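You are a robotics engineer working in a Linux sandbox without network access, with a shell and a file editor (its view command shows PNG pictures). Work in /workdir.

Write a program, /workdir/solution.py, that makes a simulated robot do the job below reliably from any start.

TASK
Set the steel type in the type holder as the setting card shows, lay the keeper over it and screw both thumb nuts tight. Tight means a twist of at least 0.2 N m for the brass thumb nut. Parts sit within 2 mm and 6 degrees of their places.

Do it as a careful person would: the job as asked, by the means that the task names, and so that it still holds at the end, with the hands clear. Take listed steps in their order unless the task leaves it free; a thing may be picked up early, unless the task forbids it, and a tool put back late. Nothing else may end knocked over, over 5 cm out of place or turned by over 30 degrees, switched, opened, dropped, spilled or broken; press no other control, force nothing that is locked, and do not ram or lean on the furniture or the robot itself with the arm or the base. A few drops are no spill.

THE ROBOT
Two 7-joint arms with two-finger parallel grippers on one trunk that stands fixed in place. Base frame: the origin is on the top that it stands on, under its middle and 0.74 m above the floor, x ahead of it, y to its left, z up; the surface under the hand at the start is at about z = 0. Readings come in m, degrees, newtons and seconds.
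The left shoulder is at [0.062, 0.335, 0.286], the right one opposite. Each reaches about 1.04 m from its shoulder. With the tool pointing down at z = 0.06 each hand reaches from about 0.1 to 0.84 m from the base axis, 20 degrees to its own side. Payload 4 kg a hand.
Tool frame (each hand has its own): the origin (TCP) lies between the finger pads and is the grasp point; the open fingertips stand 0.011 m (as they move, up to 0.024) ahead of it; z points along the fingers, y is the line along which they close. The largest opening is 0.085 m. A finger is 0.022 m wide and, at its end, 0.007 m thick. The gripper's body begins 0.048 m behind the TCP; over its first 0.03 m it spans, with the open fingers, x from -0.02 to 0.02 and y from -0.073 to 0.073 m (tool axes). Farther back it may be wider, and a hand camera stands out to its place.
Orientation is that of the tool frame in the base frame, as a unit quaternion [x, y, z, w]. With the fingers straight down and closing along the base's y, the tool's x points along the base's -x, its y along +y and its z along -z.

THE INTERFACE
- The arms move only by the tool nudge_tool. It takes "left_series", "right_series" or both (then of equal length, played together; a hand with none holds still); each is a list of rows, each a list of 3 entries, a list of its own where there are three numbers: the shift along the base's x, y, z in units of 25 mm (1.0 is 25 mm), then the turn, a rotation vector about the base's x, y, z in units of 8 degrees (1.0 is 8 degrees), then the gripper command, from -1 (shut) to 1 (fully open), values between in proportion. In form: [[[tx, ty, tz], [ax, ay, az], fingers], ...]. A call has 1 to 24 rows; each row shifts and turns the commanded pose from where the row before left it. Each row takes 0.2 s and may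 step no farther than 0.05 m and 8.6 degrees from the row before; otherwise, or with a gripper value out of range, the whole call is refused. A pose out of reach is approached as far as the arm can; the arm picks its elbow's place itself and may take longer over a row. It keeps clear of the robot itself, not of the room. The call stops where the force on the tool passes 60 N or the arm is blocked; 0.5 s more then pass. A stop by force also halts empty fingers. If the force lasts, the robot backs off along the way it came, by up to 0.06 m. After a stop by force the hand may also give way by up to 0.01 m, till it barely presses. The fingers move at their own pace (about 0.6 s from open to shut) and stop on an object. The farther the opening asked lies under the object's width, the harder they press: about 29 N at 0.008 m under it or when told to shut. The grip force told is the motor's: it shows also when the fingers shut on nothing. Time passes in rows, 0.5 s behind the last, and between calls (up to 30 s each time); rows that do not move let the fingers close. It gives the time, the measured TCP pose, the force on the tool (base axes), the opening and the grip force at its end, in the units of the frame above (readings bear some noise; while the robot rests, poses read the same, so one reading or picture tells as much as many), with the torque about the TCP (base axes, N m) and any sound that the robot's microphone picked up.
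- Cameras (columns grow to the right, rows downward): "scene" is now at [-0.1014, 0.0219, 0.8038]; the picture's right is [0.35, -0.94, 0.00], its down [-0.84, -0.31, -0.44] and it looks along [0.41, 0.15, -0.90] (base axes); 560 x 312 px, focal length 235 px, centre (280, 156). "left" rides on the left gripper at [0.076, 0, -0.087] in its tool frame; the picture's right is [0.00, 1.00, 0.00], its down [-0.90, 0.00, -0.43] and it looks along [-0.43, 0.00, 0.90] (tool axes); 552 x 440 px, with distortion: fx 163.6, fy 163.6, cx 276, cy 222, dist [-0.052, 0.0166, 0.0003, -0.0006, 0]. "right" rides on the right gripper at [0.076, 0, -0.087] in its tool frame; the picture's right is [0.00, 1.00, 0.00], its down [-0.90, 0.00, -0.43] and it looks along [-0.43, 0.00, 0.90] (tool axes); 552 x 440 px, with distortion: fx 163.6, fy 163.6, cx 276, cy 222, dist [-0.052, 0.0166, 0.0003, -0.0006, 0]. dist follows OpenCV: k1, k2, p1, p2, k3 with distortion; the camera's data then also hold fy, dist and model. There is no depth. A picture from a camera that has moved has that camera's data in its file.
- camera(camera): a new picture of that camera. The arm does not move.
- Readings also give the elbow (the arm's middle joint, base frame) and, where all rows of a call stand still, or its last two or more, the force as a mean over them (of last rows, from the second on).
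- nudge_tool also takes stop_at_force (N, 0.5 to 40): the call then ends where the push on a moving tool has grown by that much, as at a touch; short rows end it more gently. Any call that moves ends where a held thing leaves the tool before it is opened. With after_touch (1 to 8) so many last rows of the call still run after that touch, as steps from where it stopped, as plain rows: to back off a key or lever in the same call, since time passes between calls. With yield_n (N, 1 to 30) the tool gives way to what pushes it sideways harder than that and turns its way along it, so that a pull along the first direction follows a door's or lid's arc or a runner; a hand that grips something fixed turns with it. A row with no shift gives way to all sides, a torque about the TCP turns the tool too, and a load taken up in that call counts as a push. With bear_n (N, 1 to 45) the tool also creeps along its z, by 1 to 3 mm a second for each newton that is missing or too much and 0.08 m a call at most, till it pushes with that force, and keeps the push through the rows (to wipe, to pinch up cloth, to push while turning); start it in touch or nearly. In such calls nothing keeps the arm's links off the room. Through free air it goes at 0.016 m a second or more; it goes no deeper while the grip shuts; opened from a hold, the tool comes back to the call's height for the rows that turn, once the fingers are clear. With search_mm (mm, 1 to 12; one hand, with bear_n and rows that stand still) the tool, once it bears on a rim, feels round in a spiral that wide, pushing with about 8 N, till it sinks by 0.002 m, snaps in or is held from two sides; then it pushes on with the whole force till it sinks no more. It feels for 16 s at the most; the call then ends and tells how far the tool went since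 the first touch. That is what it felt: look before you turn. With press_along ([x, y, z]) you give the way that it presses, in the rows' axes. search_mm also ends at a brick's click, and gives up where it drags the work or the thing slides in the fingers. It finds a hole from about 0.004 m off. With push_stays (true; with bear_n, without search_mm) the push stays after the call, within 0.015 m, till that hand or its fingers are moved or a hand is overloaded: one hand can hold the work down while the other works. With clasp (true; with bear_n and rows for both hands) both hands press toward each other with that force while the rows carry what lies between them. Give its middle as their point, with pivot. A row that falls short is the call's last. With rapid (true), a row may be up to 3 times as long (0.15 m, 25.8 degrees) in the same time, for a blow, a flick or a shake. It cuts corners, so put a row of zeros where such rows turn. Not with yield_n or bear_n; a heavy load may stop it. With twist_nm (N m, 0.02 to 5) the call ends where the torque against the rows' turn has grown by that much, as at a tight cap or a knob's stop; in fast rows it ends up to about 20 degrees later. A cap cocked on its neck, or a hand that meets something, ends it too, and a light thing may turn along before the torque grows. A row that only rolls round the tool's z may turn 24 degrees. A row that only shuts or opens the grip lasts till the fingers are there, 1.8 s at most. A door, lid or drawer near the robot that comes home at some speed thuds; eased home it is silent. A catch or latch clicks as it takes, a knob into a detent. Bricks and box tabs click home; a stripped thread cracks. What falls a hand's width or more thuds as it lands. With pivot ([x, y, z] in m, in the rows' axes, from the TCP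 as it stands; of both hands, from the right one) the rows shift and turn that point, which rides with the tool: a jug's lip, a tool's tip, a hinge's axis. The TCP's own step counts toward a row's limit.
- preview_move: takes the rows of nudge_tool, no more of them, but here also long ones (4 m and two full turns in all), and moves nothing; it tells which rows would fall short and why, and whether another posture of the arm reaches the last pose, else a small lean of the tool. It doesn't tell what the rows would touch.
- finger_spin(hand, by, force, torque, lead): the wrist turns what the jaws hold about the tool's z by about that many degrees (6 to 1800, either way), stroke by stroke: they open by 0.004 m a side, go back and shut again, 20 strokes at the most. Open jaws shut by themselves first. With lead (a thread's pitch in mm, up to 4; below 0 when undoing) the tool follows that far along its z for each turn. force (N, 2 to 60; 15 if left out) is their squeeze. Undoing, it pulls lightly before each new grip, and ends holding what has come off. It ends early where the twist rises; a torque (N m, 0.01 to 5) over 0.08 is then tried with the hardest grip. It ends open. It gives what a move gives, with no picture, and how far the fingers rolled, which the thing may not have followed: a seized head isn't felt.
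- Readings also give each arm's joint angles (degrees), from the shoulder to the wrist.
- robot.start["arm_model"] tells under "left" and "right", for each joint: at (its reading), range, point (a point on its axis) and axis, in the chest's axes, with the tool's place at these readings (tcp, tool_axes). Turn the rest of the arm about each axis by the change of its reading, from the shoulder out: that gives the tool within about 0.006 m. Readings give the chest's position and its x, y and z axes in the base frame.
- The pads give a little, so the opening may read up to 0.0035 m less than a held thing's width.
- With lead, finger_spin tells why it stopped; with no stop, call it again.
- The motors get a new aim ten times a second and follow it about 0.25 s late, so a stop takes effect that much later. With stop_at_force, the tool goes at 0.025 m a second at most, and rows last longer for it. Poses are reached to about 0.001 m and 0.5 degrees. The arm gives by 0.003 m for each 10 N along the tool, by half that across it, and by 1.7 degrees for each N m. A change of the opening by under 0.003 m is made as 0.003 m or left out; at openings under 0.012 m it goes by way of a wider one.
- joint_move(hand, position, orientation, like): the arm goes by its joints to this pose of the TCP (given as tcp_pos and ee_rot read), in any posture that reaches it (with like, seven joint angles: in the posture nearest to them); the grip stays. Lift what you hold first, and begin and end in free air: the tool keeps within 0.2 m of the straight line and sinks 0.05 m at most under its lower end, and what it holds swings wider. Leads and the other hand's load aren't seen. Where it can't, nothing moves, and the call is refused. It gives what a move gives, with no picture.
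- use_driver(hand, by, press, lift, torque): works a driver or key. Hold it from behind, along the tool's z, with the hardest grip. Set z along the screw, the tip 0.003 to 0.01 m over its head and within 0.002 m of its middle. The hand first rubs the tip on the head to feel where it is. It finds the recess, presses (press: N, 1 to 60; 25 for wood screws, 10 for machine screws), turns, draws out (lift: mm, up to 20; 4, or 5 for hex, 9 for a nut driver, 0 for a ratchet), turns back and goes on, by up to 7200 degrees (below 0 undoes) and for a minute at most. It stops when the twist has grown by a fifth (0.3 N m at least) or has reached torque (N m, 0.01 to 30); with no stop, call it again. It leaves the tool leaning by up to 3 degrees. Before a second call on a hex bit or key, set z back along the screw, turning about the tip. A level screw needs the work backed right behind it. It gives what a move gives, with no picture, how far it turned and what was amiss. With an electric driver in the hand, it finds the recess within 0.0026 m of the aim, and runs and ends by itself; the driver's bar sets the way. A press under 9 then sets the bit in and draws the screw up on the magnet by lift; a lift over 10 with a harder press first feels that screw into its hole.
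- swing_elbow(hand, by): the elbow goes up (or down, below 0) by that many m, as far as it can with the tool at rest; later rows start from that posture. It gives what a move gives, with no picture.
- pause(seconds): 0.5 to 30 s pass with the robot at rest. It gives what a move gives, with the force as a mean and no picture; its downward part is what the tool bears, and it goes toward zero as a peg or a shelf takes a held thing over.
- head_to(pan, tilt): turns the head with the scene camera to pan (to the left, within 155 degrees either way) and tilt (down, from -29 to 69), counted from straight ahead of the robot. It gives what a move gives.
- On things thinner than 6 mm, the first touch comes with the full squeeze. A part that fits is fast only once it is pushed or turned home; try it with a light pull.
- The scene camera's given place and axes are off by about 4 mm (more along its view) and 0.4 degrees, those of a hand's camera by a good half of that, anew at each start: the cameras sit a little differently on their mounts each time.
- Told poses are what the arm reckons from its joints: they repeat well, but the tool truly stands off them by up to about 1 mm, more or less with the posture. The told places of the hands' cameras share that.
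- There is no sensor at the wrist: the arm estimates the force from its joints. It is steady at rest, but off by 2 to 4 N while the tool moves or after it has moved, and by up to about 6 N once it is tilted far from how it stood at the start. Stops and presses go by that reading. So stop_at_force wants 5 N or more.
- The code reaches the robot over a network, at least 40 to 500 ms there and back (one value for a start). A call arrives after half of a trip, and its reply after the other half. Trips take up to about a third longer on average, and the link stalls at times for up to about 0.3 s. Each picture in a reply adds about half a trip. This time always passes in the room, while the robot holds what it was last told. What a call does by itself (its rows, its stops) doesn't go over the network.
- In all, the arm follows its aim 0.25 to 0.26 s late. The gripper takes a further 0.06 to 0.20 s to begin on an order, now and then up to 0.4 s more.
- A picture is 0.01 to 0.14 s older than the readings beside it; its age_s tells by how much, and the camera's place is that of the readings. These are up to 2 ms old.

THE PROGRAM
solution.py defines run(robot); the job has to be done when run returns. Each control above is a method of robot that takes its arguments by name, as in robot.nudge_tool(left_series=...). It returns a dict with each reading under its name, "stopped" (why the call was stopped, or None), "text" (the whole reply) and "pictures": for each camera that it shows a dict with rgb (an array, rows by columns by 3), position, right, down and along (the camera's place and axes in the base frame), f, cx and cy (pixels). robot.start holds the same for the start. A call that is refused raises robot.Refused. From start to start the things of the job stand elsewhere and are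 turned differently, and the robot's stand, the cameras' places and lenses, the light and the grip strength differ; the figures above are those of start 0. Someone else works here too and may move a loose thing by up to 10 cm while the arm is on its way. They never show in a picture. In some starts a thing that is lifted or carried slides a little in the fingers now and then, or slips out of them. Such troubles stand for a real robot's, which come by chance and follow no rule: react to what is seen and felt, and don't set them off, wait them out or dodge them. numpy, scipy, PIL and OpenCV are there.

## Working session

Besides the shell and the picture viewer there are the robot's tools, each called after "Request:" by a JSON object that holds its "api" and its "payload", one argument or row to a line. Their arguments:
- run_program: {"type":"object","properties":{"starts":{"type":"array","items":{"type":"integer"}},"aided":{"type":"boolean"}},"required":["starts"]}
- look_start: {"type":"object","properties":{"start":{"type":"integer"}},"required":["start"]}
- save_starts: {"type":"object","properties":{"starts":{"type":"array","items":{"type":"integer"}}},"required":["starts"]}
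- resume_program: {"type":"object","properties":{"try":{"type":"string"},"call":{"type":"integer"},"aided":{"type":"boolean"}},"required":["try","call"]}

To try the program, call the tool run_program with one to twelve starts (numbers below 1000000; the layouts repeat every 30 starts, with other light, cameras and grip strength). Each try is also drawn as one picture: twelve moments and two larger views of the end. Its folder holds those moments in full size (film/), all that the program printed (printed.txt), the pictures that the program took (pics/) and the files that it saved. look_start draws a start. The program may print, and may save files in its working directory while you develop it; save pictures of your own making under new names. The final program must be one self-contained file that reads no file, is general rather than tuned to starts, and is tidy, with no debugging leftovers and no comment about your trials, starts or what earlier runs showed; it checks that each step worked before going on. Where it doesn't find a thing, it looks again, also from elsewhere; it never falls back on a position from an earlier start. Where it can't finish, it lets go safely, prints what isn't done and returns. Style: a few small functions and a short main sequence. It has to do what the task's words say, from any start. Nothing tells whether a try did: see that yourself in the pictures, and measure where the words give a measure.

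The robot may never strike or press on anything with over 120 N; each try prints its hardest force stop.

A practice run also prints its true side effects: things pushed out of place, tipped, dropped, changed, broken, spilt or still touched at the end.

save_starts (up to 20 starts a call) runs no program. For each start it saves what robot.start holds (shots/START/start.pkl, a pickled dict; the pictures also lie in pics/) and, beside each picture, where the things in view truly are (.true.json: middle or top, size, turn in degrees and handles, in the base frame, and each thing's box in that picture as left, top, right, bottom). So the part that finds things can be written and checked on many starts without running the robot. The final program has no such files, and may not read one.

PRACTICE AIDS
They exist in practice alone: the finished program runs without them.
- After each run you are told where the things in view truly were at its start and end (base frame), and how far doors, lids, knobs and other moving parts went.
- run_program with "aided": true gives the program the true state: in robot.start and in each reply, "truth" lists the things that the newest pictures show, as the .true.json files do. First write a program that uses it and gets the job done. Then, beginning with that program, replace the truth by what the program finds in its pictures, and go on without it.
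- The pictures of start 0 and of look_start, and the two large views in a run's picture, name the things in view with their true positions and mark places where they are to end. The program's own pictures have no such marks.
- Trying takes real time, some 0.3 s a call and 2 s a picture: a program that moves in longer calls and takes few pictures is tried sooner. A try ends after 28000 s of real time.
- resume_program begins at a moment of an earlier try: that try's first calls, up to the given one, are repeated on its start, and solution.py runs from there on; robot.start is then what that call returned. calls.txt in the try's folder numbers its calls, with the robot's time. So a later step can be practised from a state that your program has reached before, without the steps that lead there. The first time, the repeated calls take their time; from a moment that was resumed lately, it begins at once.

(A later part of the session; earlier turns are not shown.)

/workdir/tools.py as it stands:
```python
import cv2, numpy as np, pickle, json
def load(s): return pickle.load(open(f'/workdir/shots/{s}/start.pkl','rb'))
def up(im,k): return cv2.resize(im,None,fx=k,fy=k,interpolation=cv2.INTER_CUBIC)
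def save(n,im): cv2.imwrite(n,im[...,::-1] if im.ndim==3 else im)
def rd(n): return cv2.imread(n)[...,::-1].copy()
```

View /workdir/tmp/m0.png

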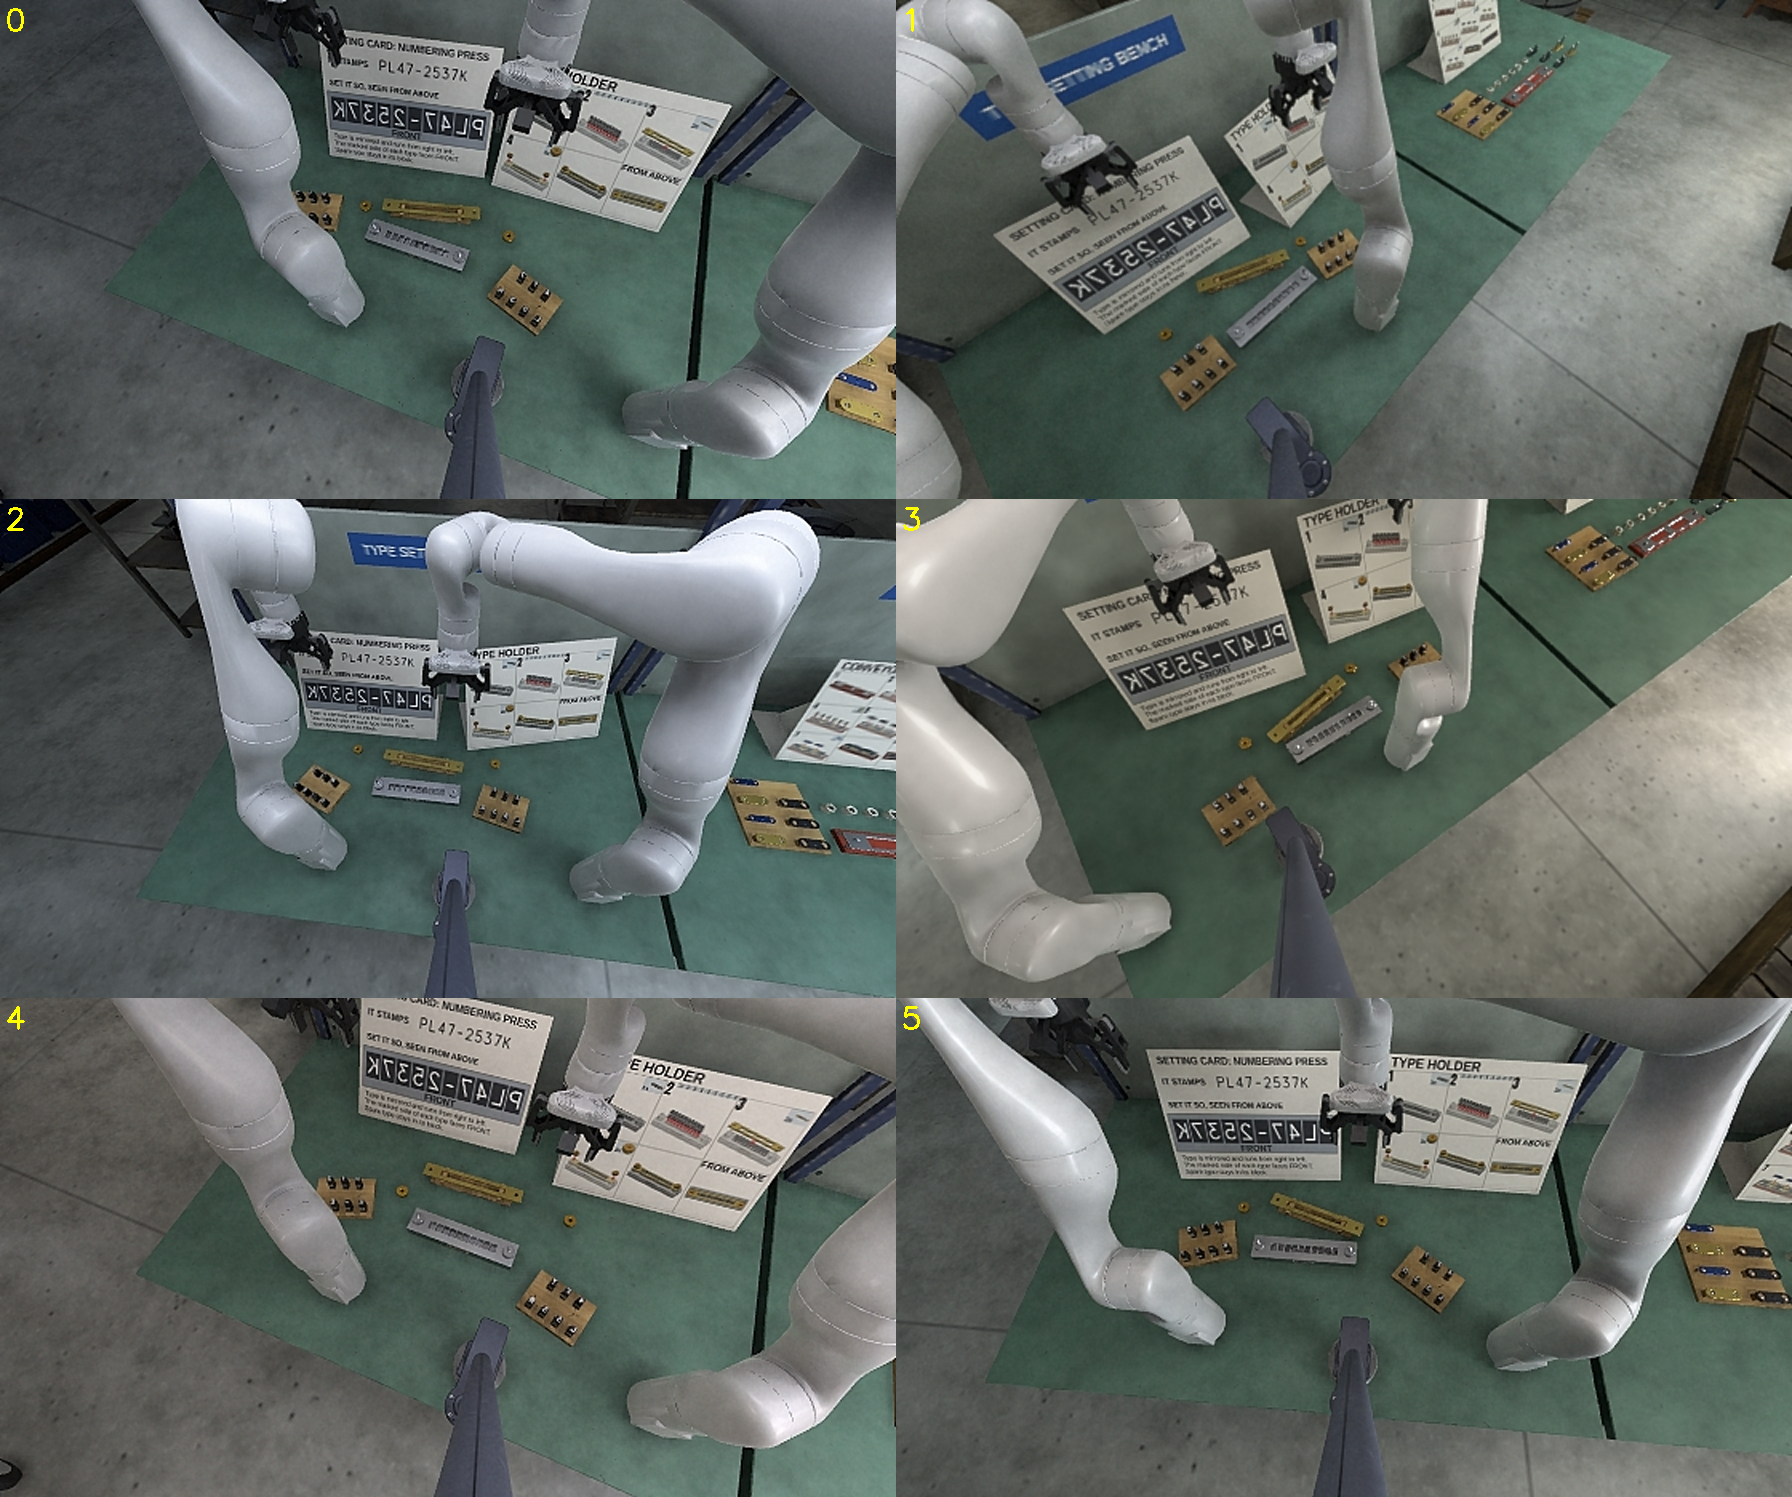

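View /workdir/tmp/m1.png

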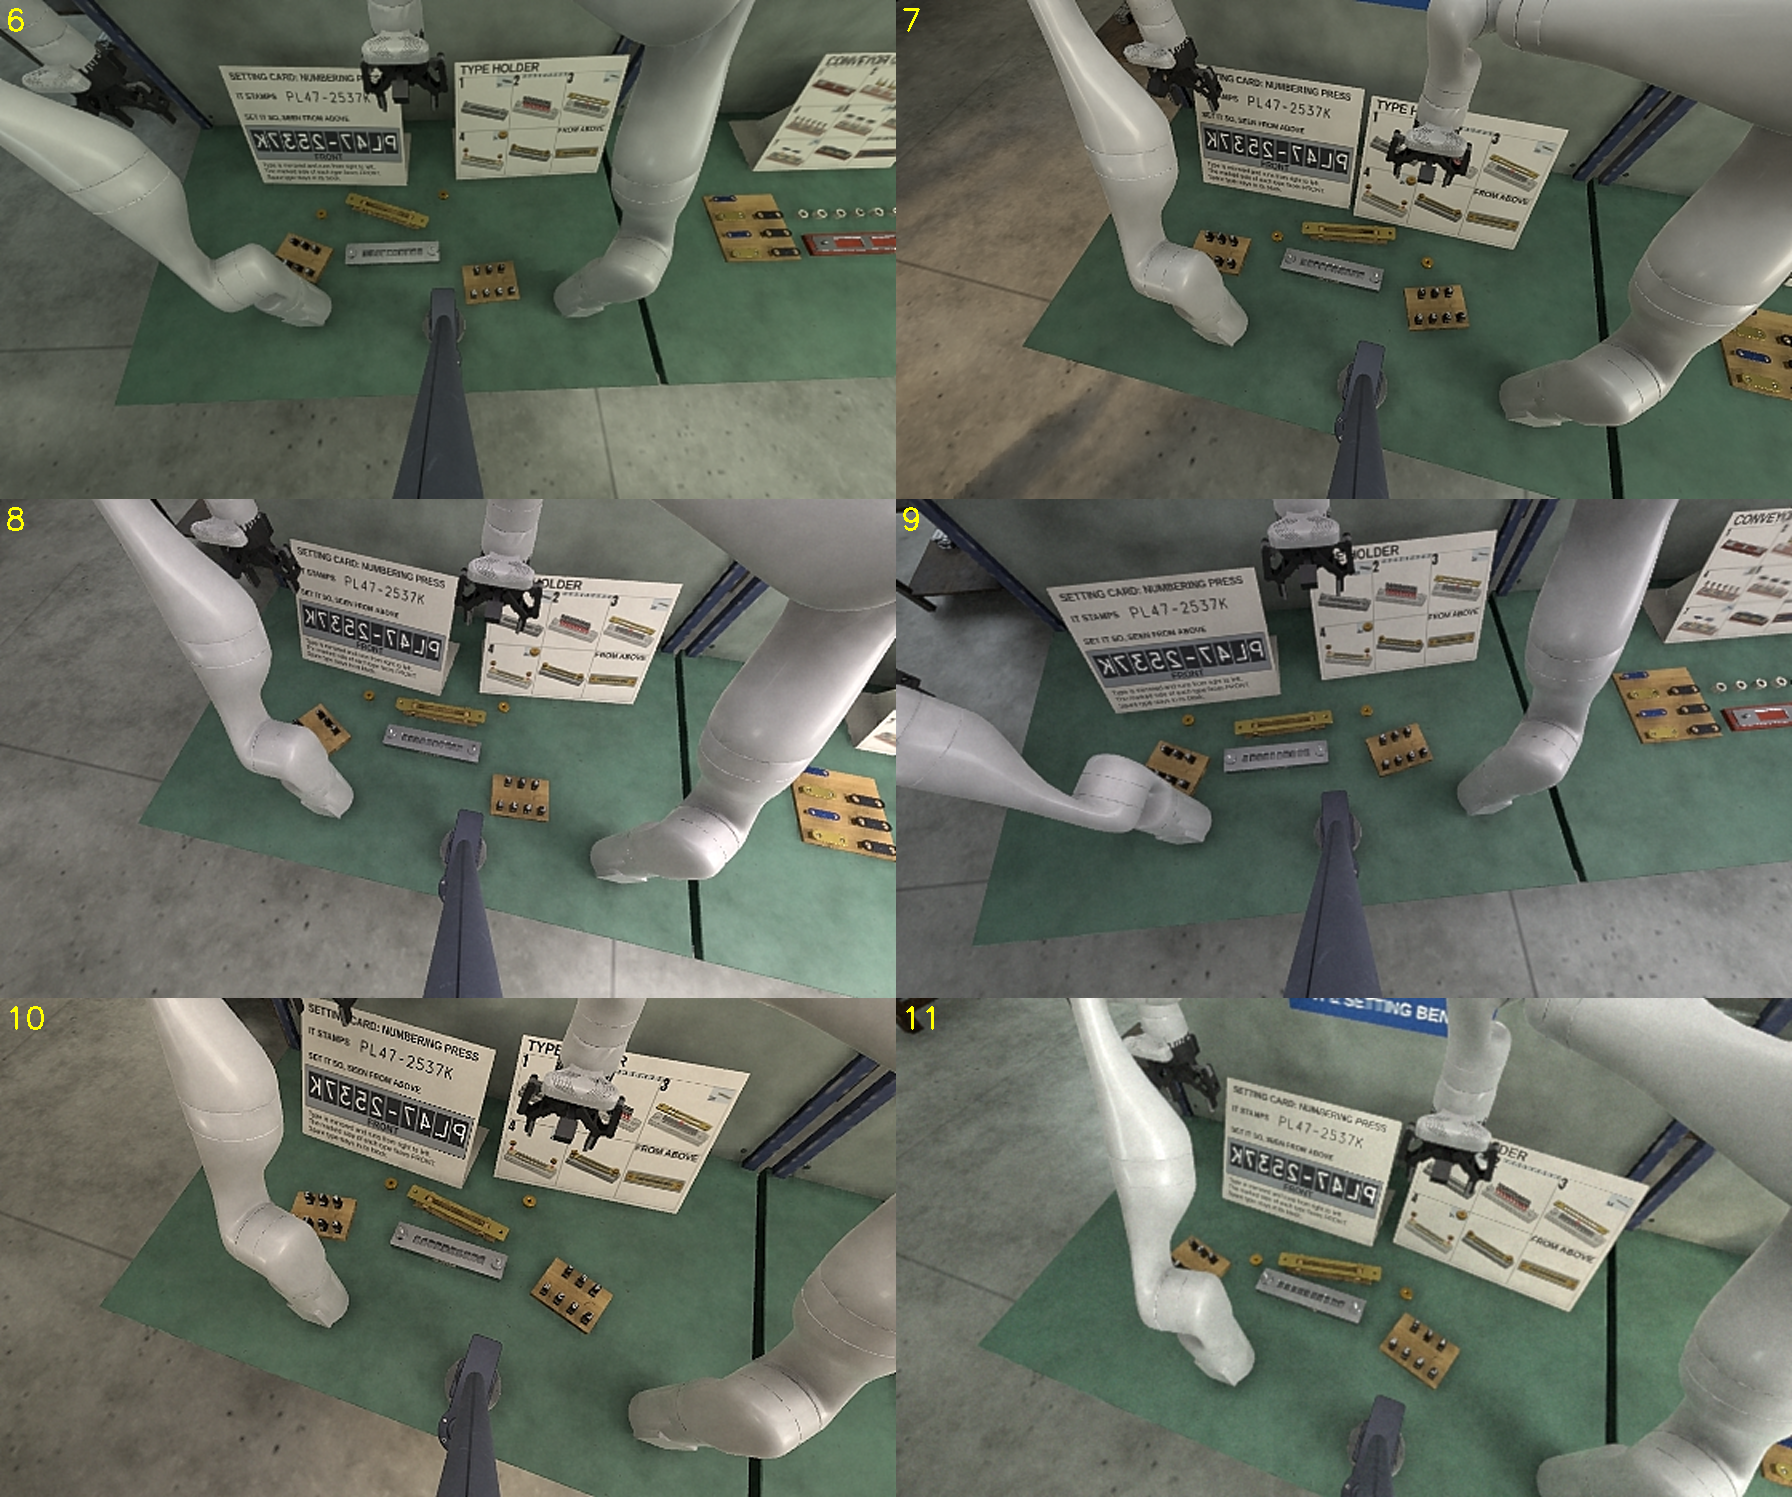

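```bash
cd /workdir; cat > t1.py <<'E'
from tools import *
import glob
for s in range(30):
    th={}
    for f in glob.glob(f'shots/{s}/pics/*.true.json'):
        for t in json.load(open(f))['things']:
            th[(t['name'],tuple(t['centre']))]=t
    d=load(s)
    print('==',s,'L',d['left_tcp_pos'],'R',d['right_tcp_pos'],d['head pan, tilt'], 'fs',d['pictures']['scene']['f'],d['pictures']['left']['f'],d['pictures']['right']['f'])
    print('  ',' | '.join(f"{t['name'].replace('figure ','').replace(' type','').replace('letter ','').replace('brass thumb ','').replace('type ','').replace('holder ','').replace('setting ','')} {int(t['centre'][0]*1000)},{int(t['centre'][1]*1000)},{int(t['yaw'])}" for k,t in sorted(th.items())))
E
python3 t1.py
```

```text
== 0 L [0.4062, 0.4782, 0.3367] R [0.3718, 0.0585, 0.3239] [20.4, 64.0] fs 234.6 163.6 163.6
   nut 304,391,-78 | nut 345,34,-97 | dash 221,487,-74 | five 174,-48,-110 | four 225,-83,-110 | one 275,519,-74 | seven 204,548,-74 | seven 247,-23,-110 | three 185,-18,-110 | two 266,550,-74 | k 230,456,-74 | l 163,-78,-110 | p 284,488,-74 | card 552,366,-80 | leaflet 578,-90,-89 | keeper 347,233,-76
== 1 L [0.5405, -0.0556, 0.2828] R [0.4177, -0.4674, 0.3144] [-46.1, 58.5] fs 214.9 163.6 163.6
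   nut 338,-343,-100 | nut 374,56,-82 | dash 217,34,-91 | five 205,-397,-102 | four 261,-425,-102 | seven 218,98,-91 | seven 273,-362,-102 | three 211,-366,-102 | two 278,81,-91 | f 267,-394,-102 | k 216,2,-91 | l 199,-429,-102 | p 277,17,-91 | card 567,-58,-94 | leaflet 536,-543,-78 | keeper 375,-177,-112
== 2 L [0.4572, 0.4243, 0.2574] R [0.3743, 0.0384, 0.2853] [6.2, 58.8] fs 190.6 163.6 163.6
   nut 359,-89,-86 | nut 361,332,-70 | dash 190,401,-113 | five 190,-119,-104 | four 244,-149,-104 | one 251,392,-113 | seven 215,460,-113 | seven 260,-87,-104 | three 198,-88,-104 | two 264,422,-113 | keeper rest 341,125,-95 | k 178,371,-113 | l 182,-150,-104 | p 239,363,-113 | card 523,308,-90 | keeper 341,125,-95
== 3 L [0.4511, -0.0893, 0.268] R [0.4702, -0.6245, 0.2449] [-34.4, 68.8] fs 221.0 163.6 163.6
   nut 284,-19,-111 | nut 321,-351,-121 | four 254,-540,-88 | seven 116,115,-86 | seven 252,-476,-88 | three 193,-494,-88 | two 177,103,-86 | keeper rest 279,-194,-79 | f 253,-508,-88 | p 181,39,-86 | r 192,-462,-88 | card 508,-58,-101 | block 223,-509,-88 | holder 195,-220,-90 | leaflet 490,-573,-98 | keeper 279,-194,-79
== 4 L [0.3802, 0.4535, 0.33] R [0.3756, -0.0012, 0.2427] [22.7, 66.4] fs 244.9 163.6 163.6
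   nut 305,305,-67 | nut 379,-81,-97 | dash 217,396,-69 | five 141,-115,-105 | four 195,-146,-105 | seven 194,456,-69 | seven 212,-84,-105 | three 149,-84,-105 | two 256,463,-69 | keeper rest 386,159,-87 | f 203,-115,-105 | k 229,366,-69 | l 133,-146,-105 | p 279,403,-69 | holder 245,130,-90 | keeper 386,159,-87
== 5 L [0.4702, 0.5233, 0.314] R [0.3759, 0.0156, 0.2586] [4.7, 65.1] fs 229.0 163.6 163.6
   nut 341,-48,-90 | nut 352,297,-90 | dash 223,340,-74 | five 166,-154,-126 | four 206,-202,-126 | seven 205,402,-74 | seven 243,-150,-126 | three 185,-128,-126 | two 267,403,-74 | keeper rest 343,113,-108 | k 232,310,-74 | l 148,-180,-126 | p 285,342,-74 | r 204,-102,-126 | holder 245,130,-90 | keeper 343,113,-108
== 6 L [0.4235, 0.6217, 0.2656] R [0.3728, 0.0522, 0.3433] [-1.9, 68.8] fs 196.8 163.6 163.6
   nut 321,334,-88 | nut 372,-9,-58 | dash 160,369,-113 | five 80,-140,-86 | four 141,-152,-86 | seven 136,-88,-86 | seven 185,428,-113 | three 77,-108,-86 | two 234,390,-113 | keeper rest 324,150,-111 | k 147,340,-113 | l 82,-172,-86 | p 209,331,-113 | card 518,302,-93 | holder 195,130,-90 | keeper 324,150,-111
== 7 L [0.4644, 0.5, 0.2519] R [0.3754, -0.024, 0.2592] [13.5, 62.4] fs 222.3 163.6 163.6
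   nut 303,291,-78 | nut 322,-93,-57 | dash 196,402,-87 | five 189,-153,-73 | four 251,-150,-73 | seven 232,-89,-73 | three 180,-123,-73 | two 254,452,-87 | keeper rest 359,116,-80 | f 242,-120,-73 | k 198,370,-87 | l 199,-184,-73 | p 257,388,-87 | card 526,346,-89 | leaflet 514,-93,-90 | keeper 359,116,-80
== 8 L [0.4274, 0.5144, 0.2737] R [0.375, 0.0314, 0.3245] [12.4, 66.0] fs 212.6 163.6 163.6
   nut 350,332,-123 | nut 394,-32,-97 | dash 183,427,-124 | five 127,-127,-85 | four 188,-138,-85 | one 242,406,-124 | seven 182,-74,-85 | seven 219,480,-124 | three 124,-95,-85 | two 260,433,-124 | keeper rest 344,131,-88 | k 165,400,-124 | l 130,-159,-85 | p 224,380,-124 | card 511,346,-95 | keeper 344,131,-88
== 9 L [0.2692, 0.7458, 0.2636] R [0.3764, 0.005, 0.3344] [-5.4, 68.8] fs 219.1 163.6 163.6
   nut 298,-99,-110 | nut 315,349,-56 | dash 158,371,-115 | five 161,-187,-77 | four 223,-189,-77 | seven 185,429,-115 | seven 208,-127,-77 | three 153,-156,-77 | two 233,389,-115 | keeper rest 282,110,-88 | f 215,-158,-77 | k 145,342,-115 | l 168,-218,-77 | p 206,331,-115 | leaflet 512,-198,-87 | keeper 282,110,-88
== 10 L [0.4728, 0.4484, 0.3241] R [0.3759, -0.0087, 0.2896] [18.8, 64.9] fs 255.4 163.6 163.6
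   nut 363,311,-78 | nut 422,-2,-95 | dash 209,404,-80 | five 204,-143,-109 | four 255,-178,-109 | seven 198,467,-80 | seven 276,-117,-109 | three 214,-113,-109 | two 260,462,-80 | k 214,372,-80 | l 193,-173,-109 | p 271,399,-80 | r 225,-83,-109 | card 516,360,-93 | leaflet 582,-105,-84 | keeper 338,142,-99
== 11 L [0.479, 0.5803, 0.2737] R [0.3753, 0.0291, 0.3326] [20.2, 57.3] fs 248.3 163.6 163.6
   nut 289,388,-56 | nut 325,30,-107 | dash 198,512,-106 | five 177,-35,-108 | four 229,-69,-108 | one 260,510,-106 | seven 216,573,-106 | seven 249,-8,-108 | three 187,-5,-108 | two 269,541,-106 | k 189,481,-106 | l 167,-66,-108 | p 251,480,-106 | card 527,351,-92 | leaflet 527,-122,-96 | keeper 328,216,-80
== 12 L [0.4522, 0.4486, 0.3044] R [0.3748, 0.0371, 0.3264] [19.0, 64.4] fs 201.4 163.6 163.6
   nut 289,-115,-89 | nut 305,199,-79 | dash 212,367,-55 | five 167,-153,-73 | four 229,-151,-73 | one 253,415,-55 | seven 176,420,-55 | seven 210,-89,-73 | three 158,-122,-73 | two 234,441,-55 | keeper rest 395,151,-103 | k 231,341,-55 | l 176,-183,-73 | p 271,388,-55 | card 592,328,-89 | keeper 395,151,-103
== 13 L [0.4537, -0.0766, 0.3397] R [0.4318, -0.6167, 0.2788] [-23.5, 61.2] fs 201.3 163.6 163.6
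   nut 334,-31,-107 | nut 363,-377,-98 | dash 253,97,-89 | five 240,-422,-92 | four 300,-441,-92 | seven 252,161,-89 | seven 302,-377,-92 | three 241,-390,-92 | two 312,146,-89 | f 301,-409,-92 | k 253,65,-89 | l 239,-454,-92 | p 313,82,-89 | card 560,-35,-90 | leaflet 508,-555,-86 | keeper 364,-190,-113
== 14 L [0.4816, 0.4012, 0.2835] R [0.3749, 0.0307, 0.2911] [20.2, 63.4] fs 236.5 163.6 163.6
   nut 363,-60,-85 | nut 390,341,-70 | dash 225,384,-118 | five 145,-145,-70 | four 207,-140,-70 | seven 185,-80,-70 | seven 256,440,-118 | three 134,-115,-70 | two 301,398,-118 | keeper rest 390,155,-111 | k 210,356,-118 | l 156,-175,-70 | p 271,342,-118 | card 578,329,-86 | holder 245,130,-90 | keeper 390,155,-111
== 15 L [0.4672, 0.4901, 0.2533] R [0.3754, 0.0072, 0.2694] [10.7, 68.8] fs 258.6 163.6 163.6
   nut 325,357,-116 | nut 334,-82,-125 | dash 171,350,-104 | five 123,-174,-81 | four 185,-180,-81 | seven 174,-116,-81 | seven 186,412,-104 | three 118,-142,-81 | two 240,382,-104 | keeper rest 276,125,-86 | k 163,319,-104 | l 128,-205,-81 | p 225,320,-104 | card 486,325,-86 | leaflet 528,-124,-86 | keeper 276,125,-86
== 16 L [0.4103, 0.4751, 0.3332] R [0.3759, -0.0048, 0.2526] [19.7, 66.8] fs 219.1 163.6 163.6
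   nut 319,-73,-108 | nut 332,279,-62 | dash 247,395,-60 | five 134,-120,-115 | four 182,-160,-115 | seven 209,-102,-115 | seven 214,451,-60 | three 148,-91,-115 | two 274,467,-60 | keeper rest 342,117,-103 | k 263,368,-60 | l 120,-149,-115 | p 306,412,-60 | card 509,352,-90 | leaflet 537,-97,-82 | keeper 342,117,-103
== 17 L [0.4615, 0.4252, 0.2579] R [0.4564, -0.0528, 0.2487] [-9.6, 60.4] fs 199.8 163.6 163.6
   nut 330,-55,-106 | nut 413,332,-87 | dash 225,337,-76 | four 219,-182,-103 | one 279,367,-76 | seven 209,399,-76 | seven 233,-120,-103 | two 271,398,-76 | keeper rest 342,126,-102 | f 226,-151,-103 | k 233,306,-76 | p 287,336,-76 | card 568,324,-84 | block 250,360,-76 | leaflet 540,-203,-81 | keeper 342,126,-102
== 18 L [0.463, 0.4908, 0.2523] R [0.3756, 0.0215, 0.351] [7.0, 52.3] fs 196.9 163.6 163.6
   nut 278,68,-80 | nut 373,453,-117 | dash 170,452,-96 | five 198,-57,-92 | four 258,-75,-92 | one 232,462,-96 | seven 177,516,-96 | seven 259,-11,-92 | three 199,-25,-92 | two 235,494,-96 | f 259,-43,-92 | k 167,421,-96 | l 197,-89,-92 | p 228,430,-96 | card 527,345,-90 | keeper 365,208,-100
== 19 L [0.1846, 0.6463, 0.3185] R [0.3754, 0.0224, 0.2961] [22.6, 66.9] fs 208.7 163.6 163.6
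   nut 348,-54,-114 | nut 382,316,-77 | dash 224,379,-102 | five 124,-110,-126 | four 162,-159,-126 | seven 200,-107,-126 | seven 237,441,-102 | three 142,-85,-126 | two 293,413,-102 | keeper rest 353,117,-91 | k 217,347,-102 | l 105,-136,-126 | p 279,350,-102 | r 161,-59,-126 | holder 245,130,-90 | keeper 353,117,-91
== 20 L [0.4766, 0.5823, 0.2804] R [0.3729, 0.0513, 0.3245] [17.8, 63.0] fs 209.2 163.6 163.6
   nut 356,-59,-81 | nut 358,381,-106 | dash 206,392,-69 | five 202,-122,-73 | four 264,-120,-73 | seven 183,452,-69 | seven 246,-59,-73 | three 193,-91,-73 | two 245,458,-69 | keeper rest 401,176,-90 | f 255,-89,-73 | k 217,362,-69 | l 211,-153,-73 | p 267,398,-69 | holder 295,180,-90 | keeper 401,176,-90
== 21 L [0.0621, 0.6769, 0.3356] R [0.3757, 0.0209, 0.2918] [42.4, 68.8] fs 236.1 163.6 163.6
   nut 296,456,-101 | nut 449,119,-72 | dash 139,493,-79 | five 196,-67,-63 | four 256,-53,-63 | seven 126,556,-79 | seven 227,4,-63 | three 181,-38,-63 | two 188,551,-79 | f 242,-25,-63 | k 145,461,-79 | l 211,-95,-63 | p 200,488,-79 | block 215,-38,-63 | leaflet 527,-159,-95 | keeper 349,202,-107
== 22 L [0.3759, -0.0069, 0.2696] R [0.3808, -0.52, 0.3076] [-45.5, 68.8] fs 191.0 163.6 163.6
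   nut 380,35,-108 | nut 413,-348,-107 | dash 173,22,-60 | five 236,-472,-56 | four 294,-452,-56 | one 217,66,-60 | seven 141,78,-60 | seven 258,-398,-56 | three 218,-445,-56 | two 201,94,-60 | k 189,-5,-60 | l 253,-498,-56 | p 233,39,-60 | card 588,-14,-94 | leaflet 565,-497,-93 | keeper 379,-172,-108
== 23 L [0.4472, 0.6001, 0.2898] R [0.3743, 0.0351, 0.2925] [41.4, 68.8] fs 191.9 163.6 163.6
   nut 251,-58,-70 | nut 363,327,-84 | dash 228,388,-92 | five 101,-60,-94 | four 159,-81,-94 | seven 164,-17,-94 | seven 230,452,-92 | three 103,-28,-94 | two 289,434,-92 | keeper rest 333,121,-99 | k 227,356,-92 | l 98,-92,-94 | p 287,370,-92 | card 514,327,-96 | holder 245,130,-90 | keeper 333,121,-99
== 24 L [0.4272, 0.4168, 0.2495] R [0.3745, -0.0333, 0.3522] [6.6, 65.7] fs 191.7 163.6 163.6
   nut 309,302,-96 | nut 322,-51,-62 | dash 174,417,-120 | five 191,-169,-102 | four 246,-198,-102 | one 234,401,-120 | seven 206,473,-120 | seven 260,-135,-102 | three 198,-138,-102 | two 250,429,-120 | k 158,389,-120 | l 184,-201,-102 | p 218,374,-120 | card 494,256,-100 | block 208,416,-120 | keeper 305,146,-86
== 25 L [0.4213, 0.4962, 0.303] R [0.3758, 0.0159, 0.3223] [23.1, 63.8] fs 224.8 163.6 163.6
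   nut 316,439,-97 | nut 386,3,-92 | dash 198,418,-88 | five 202,-118,-62 | four 262,-104,-62 | one 257,436,-88 | seven 196,482,-88 | seven 232,-47,-62 | three 187,-90,-62 | two 256,468,-88 | f 247,-75,-62 | k 199,386,-88 | l 217,-146,-62 | p 258,404,-88 | card 561,383,-92 | keeper 397,207,-90
== 26 L [0.4081, 0.4377, 0.315] R [0.4525, 0.0819, 0.2809] [15.5, 59.9] fs 199.7 163.6 163.6
   nut 302,347,-98 | nut 350,-66,-63 | dash 168,369,-77 | four 215,-116,-62 | one 223,398,-77 | seven 154,431,-77 | seven 184,-60,-62 | two 216,429,-77 | keeper rest 262,176,-90 | e 161,400,-77 | k 175,337,-77 | p 230,367,-77 | card 496,373,-75 | block 194,391,-77 | holder 195,130,-90 | keeper 262,176,-90
== 27 L [0.4763, 0.4991, 0.3405] R [0.3762, 0.0193, 0.3346] [18.2, 66.0] fs 251.3 163.6 163.6
   nut 244,-131,-118 | nut 347,317,-64 | dash 172,342,-100 | five 111,-47,-77 | four 173,-49,-77 | seven 158,13,-77 | seven 184,405,-100 | three 103,-16,-77 | two 240,378,-100 | keeper rest 323,137,-90 | k 166,310,-100 | l 118,-78,-77 | p 228,315,-100 | card 525,295,-95 | holder 245,130,-90 | keeper 323,137,-90
== 28 L [0.4029, 0.5083, 0.3035] R [0.3759, 0.0001, 0.3107] [10.2, 57.9] fs 201.1 163.6 163.6
   nut 327,-5,-116 | nut 350,401,-106 | dash 196,373,-76 | five 184,-86,-71 | four 246,-82,-71 | one 251,403,-76 | seven 181,435,-76 | seven 225,-21,-71 | three 174,-56,-71 | two 243,434,-76 | f 236,-52,-71 | k 204,342,-76 | l 194,-116,-71 | p 258,372,-76 | card 601,319,-80 | keeper 395,171,-91
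== 29 L [0.4456, 0.561, 0.2441] R [0.3762, 0.0131, 0.2584] [33.1, 59.4] fs 228.6 163.6 163.6
   nut 382,377,-107 | nut 416,-20,-116 | dash 162,418,-109 | five 178,-51,-129 | four 215,-101,-129 | seven 183,479,-109 | seven 255,-51,-129 | three 198,-26,-129 | two 234,444,-109 | f 235,-76,-129 | k 151,388,-109 | l 158,-76,-129 | p 213,384,-109 | r 218,-1,-129 | leaflet 555,-70,-91 | keeper 400,208,-90
```

```bash
cd /workdir; cat > solution.py <<'E'
import numpy as np, pickle, time
from scipy.spatial.transform import Rotation as Rot
def pose(r,h): return np.array(r[h+'_tcp_pos']), Rot.from_quat(r[h+'_ee_rot'])
def down(yaw=0,tilt=0): return Rot.from_euler('z',yaw,degrees=True)*Rot.from_quat([0,1,0,0])*Rot.from_euler('y',tilt,degrees=True)
class B: pass
S=B()
def go(robot,h,p,R,g=1,**kw):
    p0,R0=pose(S.r,h); d=np.array(p)-p0; w=(R*R0.inv()).as_rotvec(degrees=True)
    n=int(max(1,np.ceil(np.linalg.norm(d)/.04),np.ceil(np.linalg.norm(w)/8)))
    rows=[[list(d/n/.025),list(w/n/8),g]]*n
    t=time.time()
    S.r=robot.nudge_tool(**{h+'_series':rows},**kw)
    print(h,p,'->',S.r[h+'_tcp_pos'],S.r['stopped'],list(S.r['pictures']),S.r['clock'],round(time.time()-t,2))
    return S.r
def run(robot):
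    S.r=robot.start
    print([m for m in dir(robot) if not m.startswith('_')])
    print(robot.start.get('truth'))
    r=go(robot,'right',[.33,.05,.15],down()); print(r['text'])
    t=time.time();c=robot.camera(camera='right'); print(c['text'],time.time()-t, c.keys())
    go(robot,'right',[.27,.23,.15],down()); robot.camera(camera='right')
    go(robot,'right',[.27,.23,.07],down()); robot.camera(camera='right')
    go(robot,'right',[.27,.31,.07],down()); robot.camera(camera='right')
    go(robot,'right',[.37,.23,.07],down()); robot.camera(camera='right')
    go(robot,'right',[.36,.04,.05],down()); robot.camera(camera='right')
    go(robot,'right',[.36,.04,.12],down()); 
    go(robot,'right',[.24,-.05,.12],down(-20)); robot.camera(camera='right')
    go(robot,'right',[.22,-.05,.07],down(-20)); robot.camera(camera='right')
    go(robot,'right',[.18,-.04,.07],down(-20)); robot.camera(camera='right')
    go(robot,'right',[.36,-.09,.2],down(0,0))
    go(robot,'right',[.40,-.09,.2],down(0,-30)); robot.camera(camera='right')
    print(S.r['text'])
E
```

```text
(no output)
```

Request:
{"api": "run_program", "payload": {
  "starts": [0],
  "aided": true
}}

```text
start 0: the program ran to its end; ended at 24 s after 22 calls; force stops 0; side effects: none; picture: runs/004_start0/film.png
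truly, at the start (base frame, m): figure seven type middle [0.204, 0.548, 0.025], turned -74.0 degrees; dash type middle [0.221, 0.487, 0.025], turned -74.0 degrees; letter k type middle [0.23, 0.456, 0.025], turned -74.0 degrees; figure two type middle [0.266, 0.55, 0.025], turned -74.0 degrees; letter p type middle [0.284, 0.488, 0.025], turned -74.0 degrees; figure three type middle [0.185, -0.018, 0.025], turned -110.0 degrees; figure five type middle [0.174, -0.048, 0.025], turned -110.0 degrees; letter l type middle [0.163, -0.078, 0.025], turned -110.0 degrees; figure seven type middle [0.247, -0.023, 0.025], turned -110.0 degrees; figure four type middle [0.225, -0.083, 0.025], turned -110.0 degrees; type keeper middle [0.347, 0.233, 0.02], turned -76.0 degrees; brass thumb nut middle [0.304, 0.391, 0.008], turned -78.0 degrees; brass thumb nut middle [0.345, 0.034, 0.008], turned -97.0 degrees; setting card middle [0.552, 0.366, 0.133], turned -80.0 degrees; figure one type middle [0.275, 0.519, 0.025], turned -74.0 degrees; type holder leaflet middle [0.578, -0.09, 0.133], turned -89.0 degrees
truly, at the end (base frame, m): figure seven type middle [0.204, 0.548, 0.025], turned -74.0 degrees; dash type middle [0.221, 0.487, 0.025], turned -74.0 degrees; letter k type middle [0.23, 0.456, 0.025], turned -74.0 degrees; figure two type middle [0.266, 0.55, 0.025], turned -74.0 degrees; letter p type middle [0.284, 0.488, 0.025], turned -74.0 degrees; figure three type middle [0.185, -0.018, 0.025], turned -110.0 degrees; figure five type middle [0.174, -0.048, 0.025], turned -110.0 degrees; figure seven type middle [0.247, -0.023, 0.025], turned -110.0 degrees; type keeper middle [0.347, 0.233, 0.02], turned -76.0 degrees; brass thumb nut middle [0.304, 0.391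, 0.008], turned -78.0 degrees; brass thumb nut middle [0.345, 0.034, 0.008], turned -97.0 degrees; type holder leaflet middle [0.578, -0.09, 0.133], turned -89.0 degrees; letter f type middle [0.236, -0.053, 0.025], turned -110.0 degrees; type block middle [0.208, -0.043, 0.008], turned -110.0 degrees; letter r type middle [0.196, 0.012, 0.025], turned -110.0 degrees; setting card middle [0.552, 0.366, 0.133], turned -80.0 degrees
0.05, 0.15] -> [0.3294, 0.0498, 0.1496] None [] 1.6 1.14
clock: 1.6
left_tcp_pos: [0.4062, 0.4782, 0.3366]
left_ee_rot: [0.0, 1.0, 0.0, 0.0]
left_ft_force: [0.0, 0.0, -0.1]
left_ft_torque: [-0.01, -0.01, -0.01]
left_width: 0.0853
left_finger_force: 0.0
left_joint angles: [19.1, 11.4, 52.4, 92.3, -9.1, 80.8, -145.7]
left_elbow: [0.1461, 0.3089, 0.6971]
right_tcp_pos: [0.3294, 0.0498, 0.1496]
right_ee_rot: [0.0, 1.0, 0.0, -0.001]
right_ft_force: [0.4, 0.1, 1.5]
right_ft_torque: [-0.05, 0.01, 0.03]
right_width: 0.0853
right_finger_force: 0.1
right_joint angles: [54.9, 30.6, 0.7, 96.3, -0.5, 53.2, 125.9]
right_elbow: [0.187, -0.158, 0.6482]
right joints allow a turn about the tool's z of: [360.0, -100.0]
chest position: [0.0002, -0.0, 0.2855]
chest axes: [[1.0, 0.0, 0.0], [0.0, 1.0, 0.0], [0.0, 0.0, 1.0]]
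head pan, tilt: [20.4, 64.0]
taken 0.8514301776885986 dict_keys(['stopped', 'text', 'taken', 'truth', 'pictures'])
right [0.27, 0.23, 0.15] -> [0.2702, 0.2293, 0.1516] None [] 4.3 1.64
right [0.27, 0.23, 0.07] -> [0.2701, 0.2306, 0.0692] None [] 6.7 1.42
right [0.27, 0.31, 0.07] -> [0.2695, 0.3102, 0.0698] None [] 8.2 0.96
right [0.37, 0.23, 0.07] -> [0.3701, 0.2301, 0.0705] None [] 10.0 1.08
right [0.36, 0.04, 0.05] -> [0.3599, 0.0391, 0.0497] None [] 12.0 1.32
right [0.36, 0.04, 0.12] -> [0.3603, 0.0406, 0.1195] None [] 14.1 1.31
right [0.24, -0.05, 0.12] -> [0.2402, -0.0488, 0.12] None [] 16.4 1.37
right [0.22, -0.05, 0.07] -> [0.2201, -0.0505, 0.0701] None [] 17.7 0.71
right [0.18, -0.04, 0.07] -> [0.1798, -0.0397, 0.0696] None [] 19.1 0.66
right [0.36, -0.09, 0.2] -> [0.36, -0.0907, 0.1997] None [] 22.0 1.54
right [0.4, -0.09, 0.2] -> [0.3992, -0.0894, 0.1999] None [] 23.6 0.98
clock: 23.6
left_tcp_pos: [0.4062, 0.4783, 0.3366]
left_ee_rot: [0.0, 1.0, 0.0, 0.0]
left_ft_force: [-0.1, 0.1, 0.0]
left_ft_torque: [-0.04, -0.01, -0.02]
left_width: 0.0853
left_finger_force: 0.2
left_joint angles: [19.0, 11.4, 52.4, 92.3, -9.1, 80.8, -145.7]
left_elbow: [0.1461, 0.3089, 0.6971]
right_tcp_pos: [0.3992, -0.0894, 0.1999]
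right_ee_rot: [0.001, 0.967, 0.001, 0.255]
right_ft_force: [0.6, -1.1, 1.0]
right_ft_torque: [0.16, 0.23, 0.3]
right_width: 0.0853
right_finger_force: 0.0
right_joint angles: [71.5, 12.2, 23.1, 125.1, 37.8, 29.0, 99.1]
right_elbow: [0.095, -0.245, 0.6971]
right joints allow a turn about the tool's z of: [330.0, -80.0]
chest position: [0.0002, -0.0, 0.2855]
chest axes: [[1.0, 0.0, 0.0], [0.0, 1.0, 0.0], [0.0, 0.0, 1.0]]
head pan, tilt: [20.4, 64.0]
```

```bash
cd /workdir; ls runs/004_start0 runs/004_start0/pics; head -c 1500 runs/004_start0/printed.txt; cat runs/004_start0/calls.txt | cut -c1-200 | head; cat >> tools.py <<'E'
def sheet(files,out,k=1.5,cols=2,crop=None,flip=True):
    ims=[]
    for f in files:
        im=rd(f) if isinstance(f,str) else f
        if crop: im=im[crop[1]:crop[3],crop[0]:crop[2]]
        if flip: im=im[::-1,::-1]
        im=up(np.ascontiguousarray(im),k)
        if isinstance(f,str): cv2.putText(im,f.split('/')[-1][:-4],(5,16),0,.5,(255,255,0),1)
        ims.append(im)
    while len(ims)%cols: ims.append(np.zeros_like(ims[0]))
    save(out,np.vstack([np.hstack(ims[i:i+cols]) for i in range(0,len(ims),cols)]))
E
python3 -c "
from tools import *
import glob
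f=sorted(glob.glob('runs/004_start0/pics/*right.png'));print(f)
sheet(f[2:6],'tmp/a.png',1.8,2,(0,0,552,330))
sheet(f[6:10],'tmp/b.png',1.8,2,(0,0,552,330))
"
```

```text
runs/004_start0:
calls.txt
film
film.png
pics
printed.txt
solution.py

runs/004_start0/pics:
000_left.json
000_left.png
000_right.json
000_right.png
000_scene.json
000_scene.png
002_right.json
002_right.png
004_right.json
004_right.png
007_right.json
007_right.png
009_right.json
009_right.png
011_right.json
011_right.png
014_right.json
014_right.png
017_right.json
017_right.png
020_right.json
020_right.png
022_right.json
022_right.png
026_right.json
026_right.png
['Refused', 'start']
[{'name': 'figure seven type', 'centre': [0.204, 0.548, 0.025], 'size': [0.012, 0.017, 0.038], 'yaw': -74.0, 'tilt': 0, 'foot_top_z': [0.006, 0.044]}, {'name': 'dash type', 'centre': [0.221, 0.487, 0.025], 'size': [0.012, 0.017, 0.038], 'yaw': -74.0, 'tilt': 0, 'foot_top_z': [0.006, 0.044]}, {'name': 'letter k type', 'centre': [0.23, 0.456, 0.025], 'size': [0.012, 0.017, 0.038], 'yaw': -74.0, 'tilt': 0, 'foot_top_z': [0.006, 0.044]}, {'name': 'figure two type', 'centre': [0.266, 0.55, 0.025], 'size': [0.012, 0.017, 0.038], 'yaw': -74.0, 'tilt': 0, 'foot_top_z': [0.006, 0.044]}, {'name': 'letter p type', 'centre': [0.284, 0.488, 0.025], 'size': [0.012, 0.017, 0.038], 'yaw': -74.0, 'tilt': 0, 'foot_top_z': [0.006, 0.044]}, {'name': 'figure three type', 'centre': [0.185, -0.018, 0.025], 'size': [0.012, 0.017, 0.038], 'yaw': -110.0, 'tilt': 0, 'foot_top_z': [0.006, 0.044]}, {'name': 'figure five type', 'centre': [0.174, -0.048, 0.025], 'size': [0.012, 0.017, 0.038], 'yaw': -110.0, 'tilt': 0, 'foot_top_z': [0.006, 0.044]}, {'name': 'letter l type', 'centre': [0.163, -0.078, 0.025], 'size': [0.012, 0.017, 0.038], 'yaw': -110.0,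 'tilt': 0, 'foot_top_z': [0.006, 0.044]}, {'name': 'figure seven type', 'centre': [0.247, -0.023, 0.025], 'size': [0.012, 0.017, 0.038], 'yaw': -110.0, 'tilt': 0, 'foot_top_z': [0.006, 0.044]}, {'name': 'figure four type', 'centre': [0.225, -0.083, 0.025], 'size': [0.012, 0.017, 0.038], 'yaw': -110.0, 'tilt': 0, 'foot_top_z': [0.006, 0.01 1.6 s nudge_tool
2 1.8 s camera
3 4.3 s nudge_tool
4 4.5 s camera
5 6.7 s nudge_tool
6 6.8 s camera
7 8.2 s nudge_tool
8 8.4 s camera
9 10.0 s nudge_tool
10 10.2 s camera
['runs/004_start0/pics/000_right.png', 'runs/004_start0/pics/002_right.png', 'runs/004_start0/pics/004_right.png', 'runs/004_start0/pics/007_right.png', 'runs/004_start0/pics/009_right.png', 'runs/004_start0/pics/011_right.png', 'runs/004_start0/pics/014_right.png', 'runs/004_start0/pics/017_right.png', 'runs/004_start0/pics/020_right.png', 'runs/004_start0/pics/022_right.png', 'runs/004_start0/pics/026_right.png']
```

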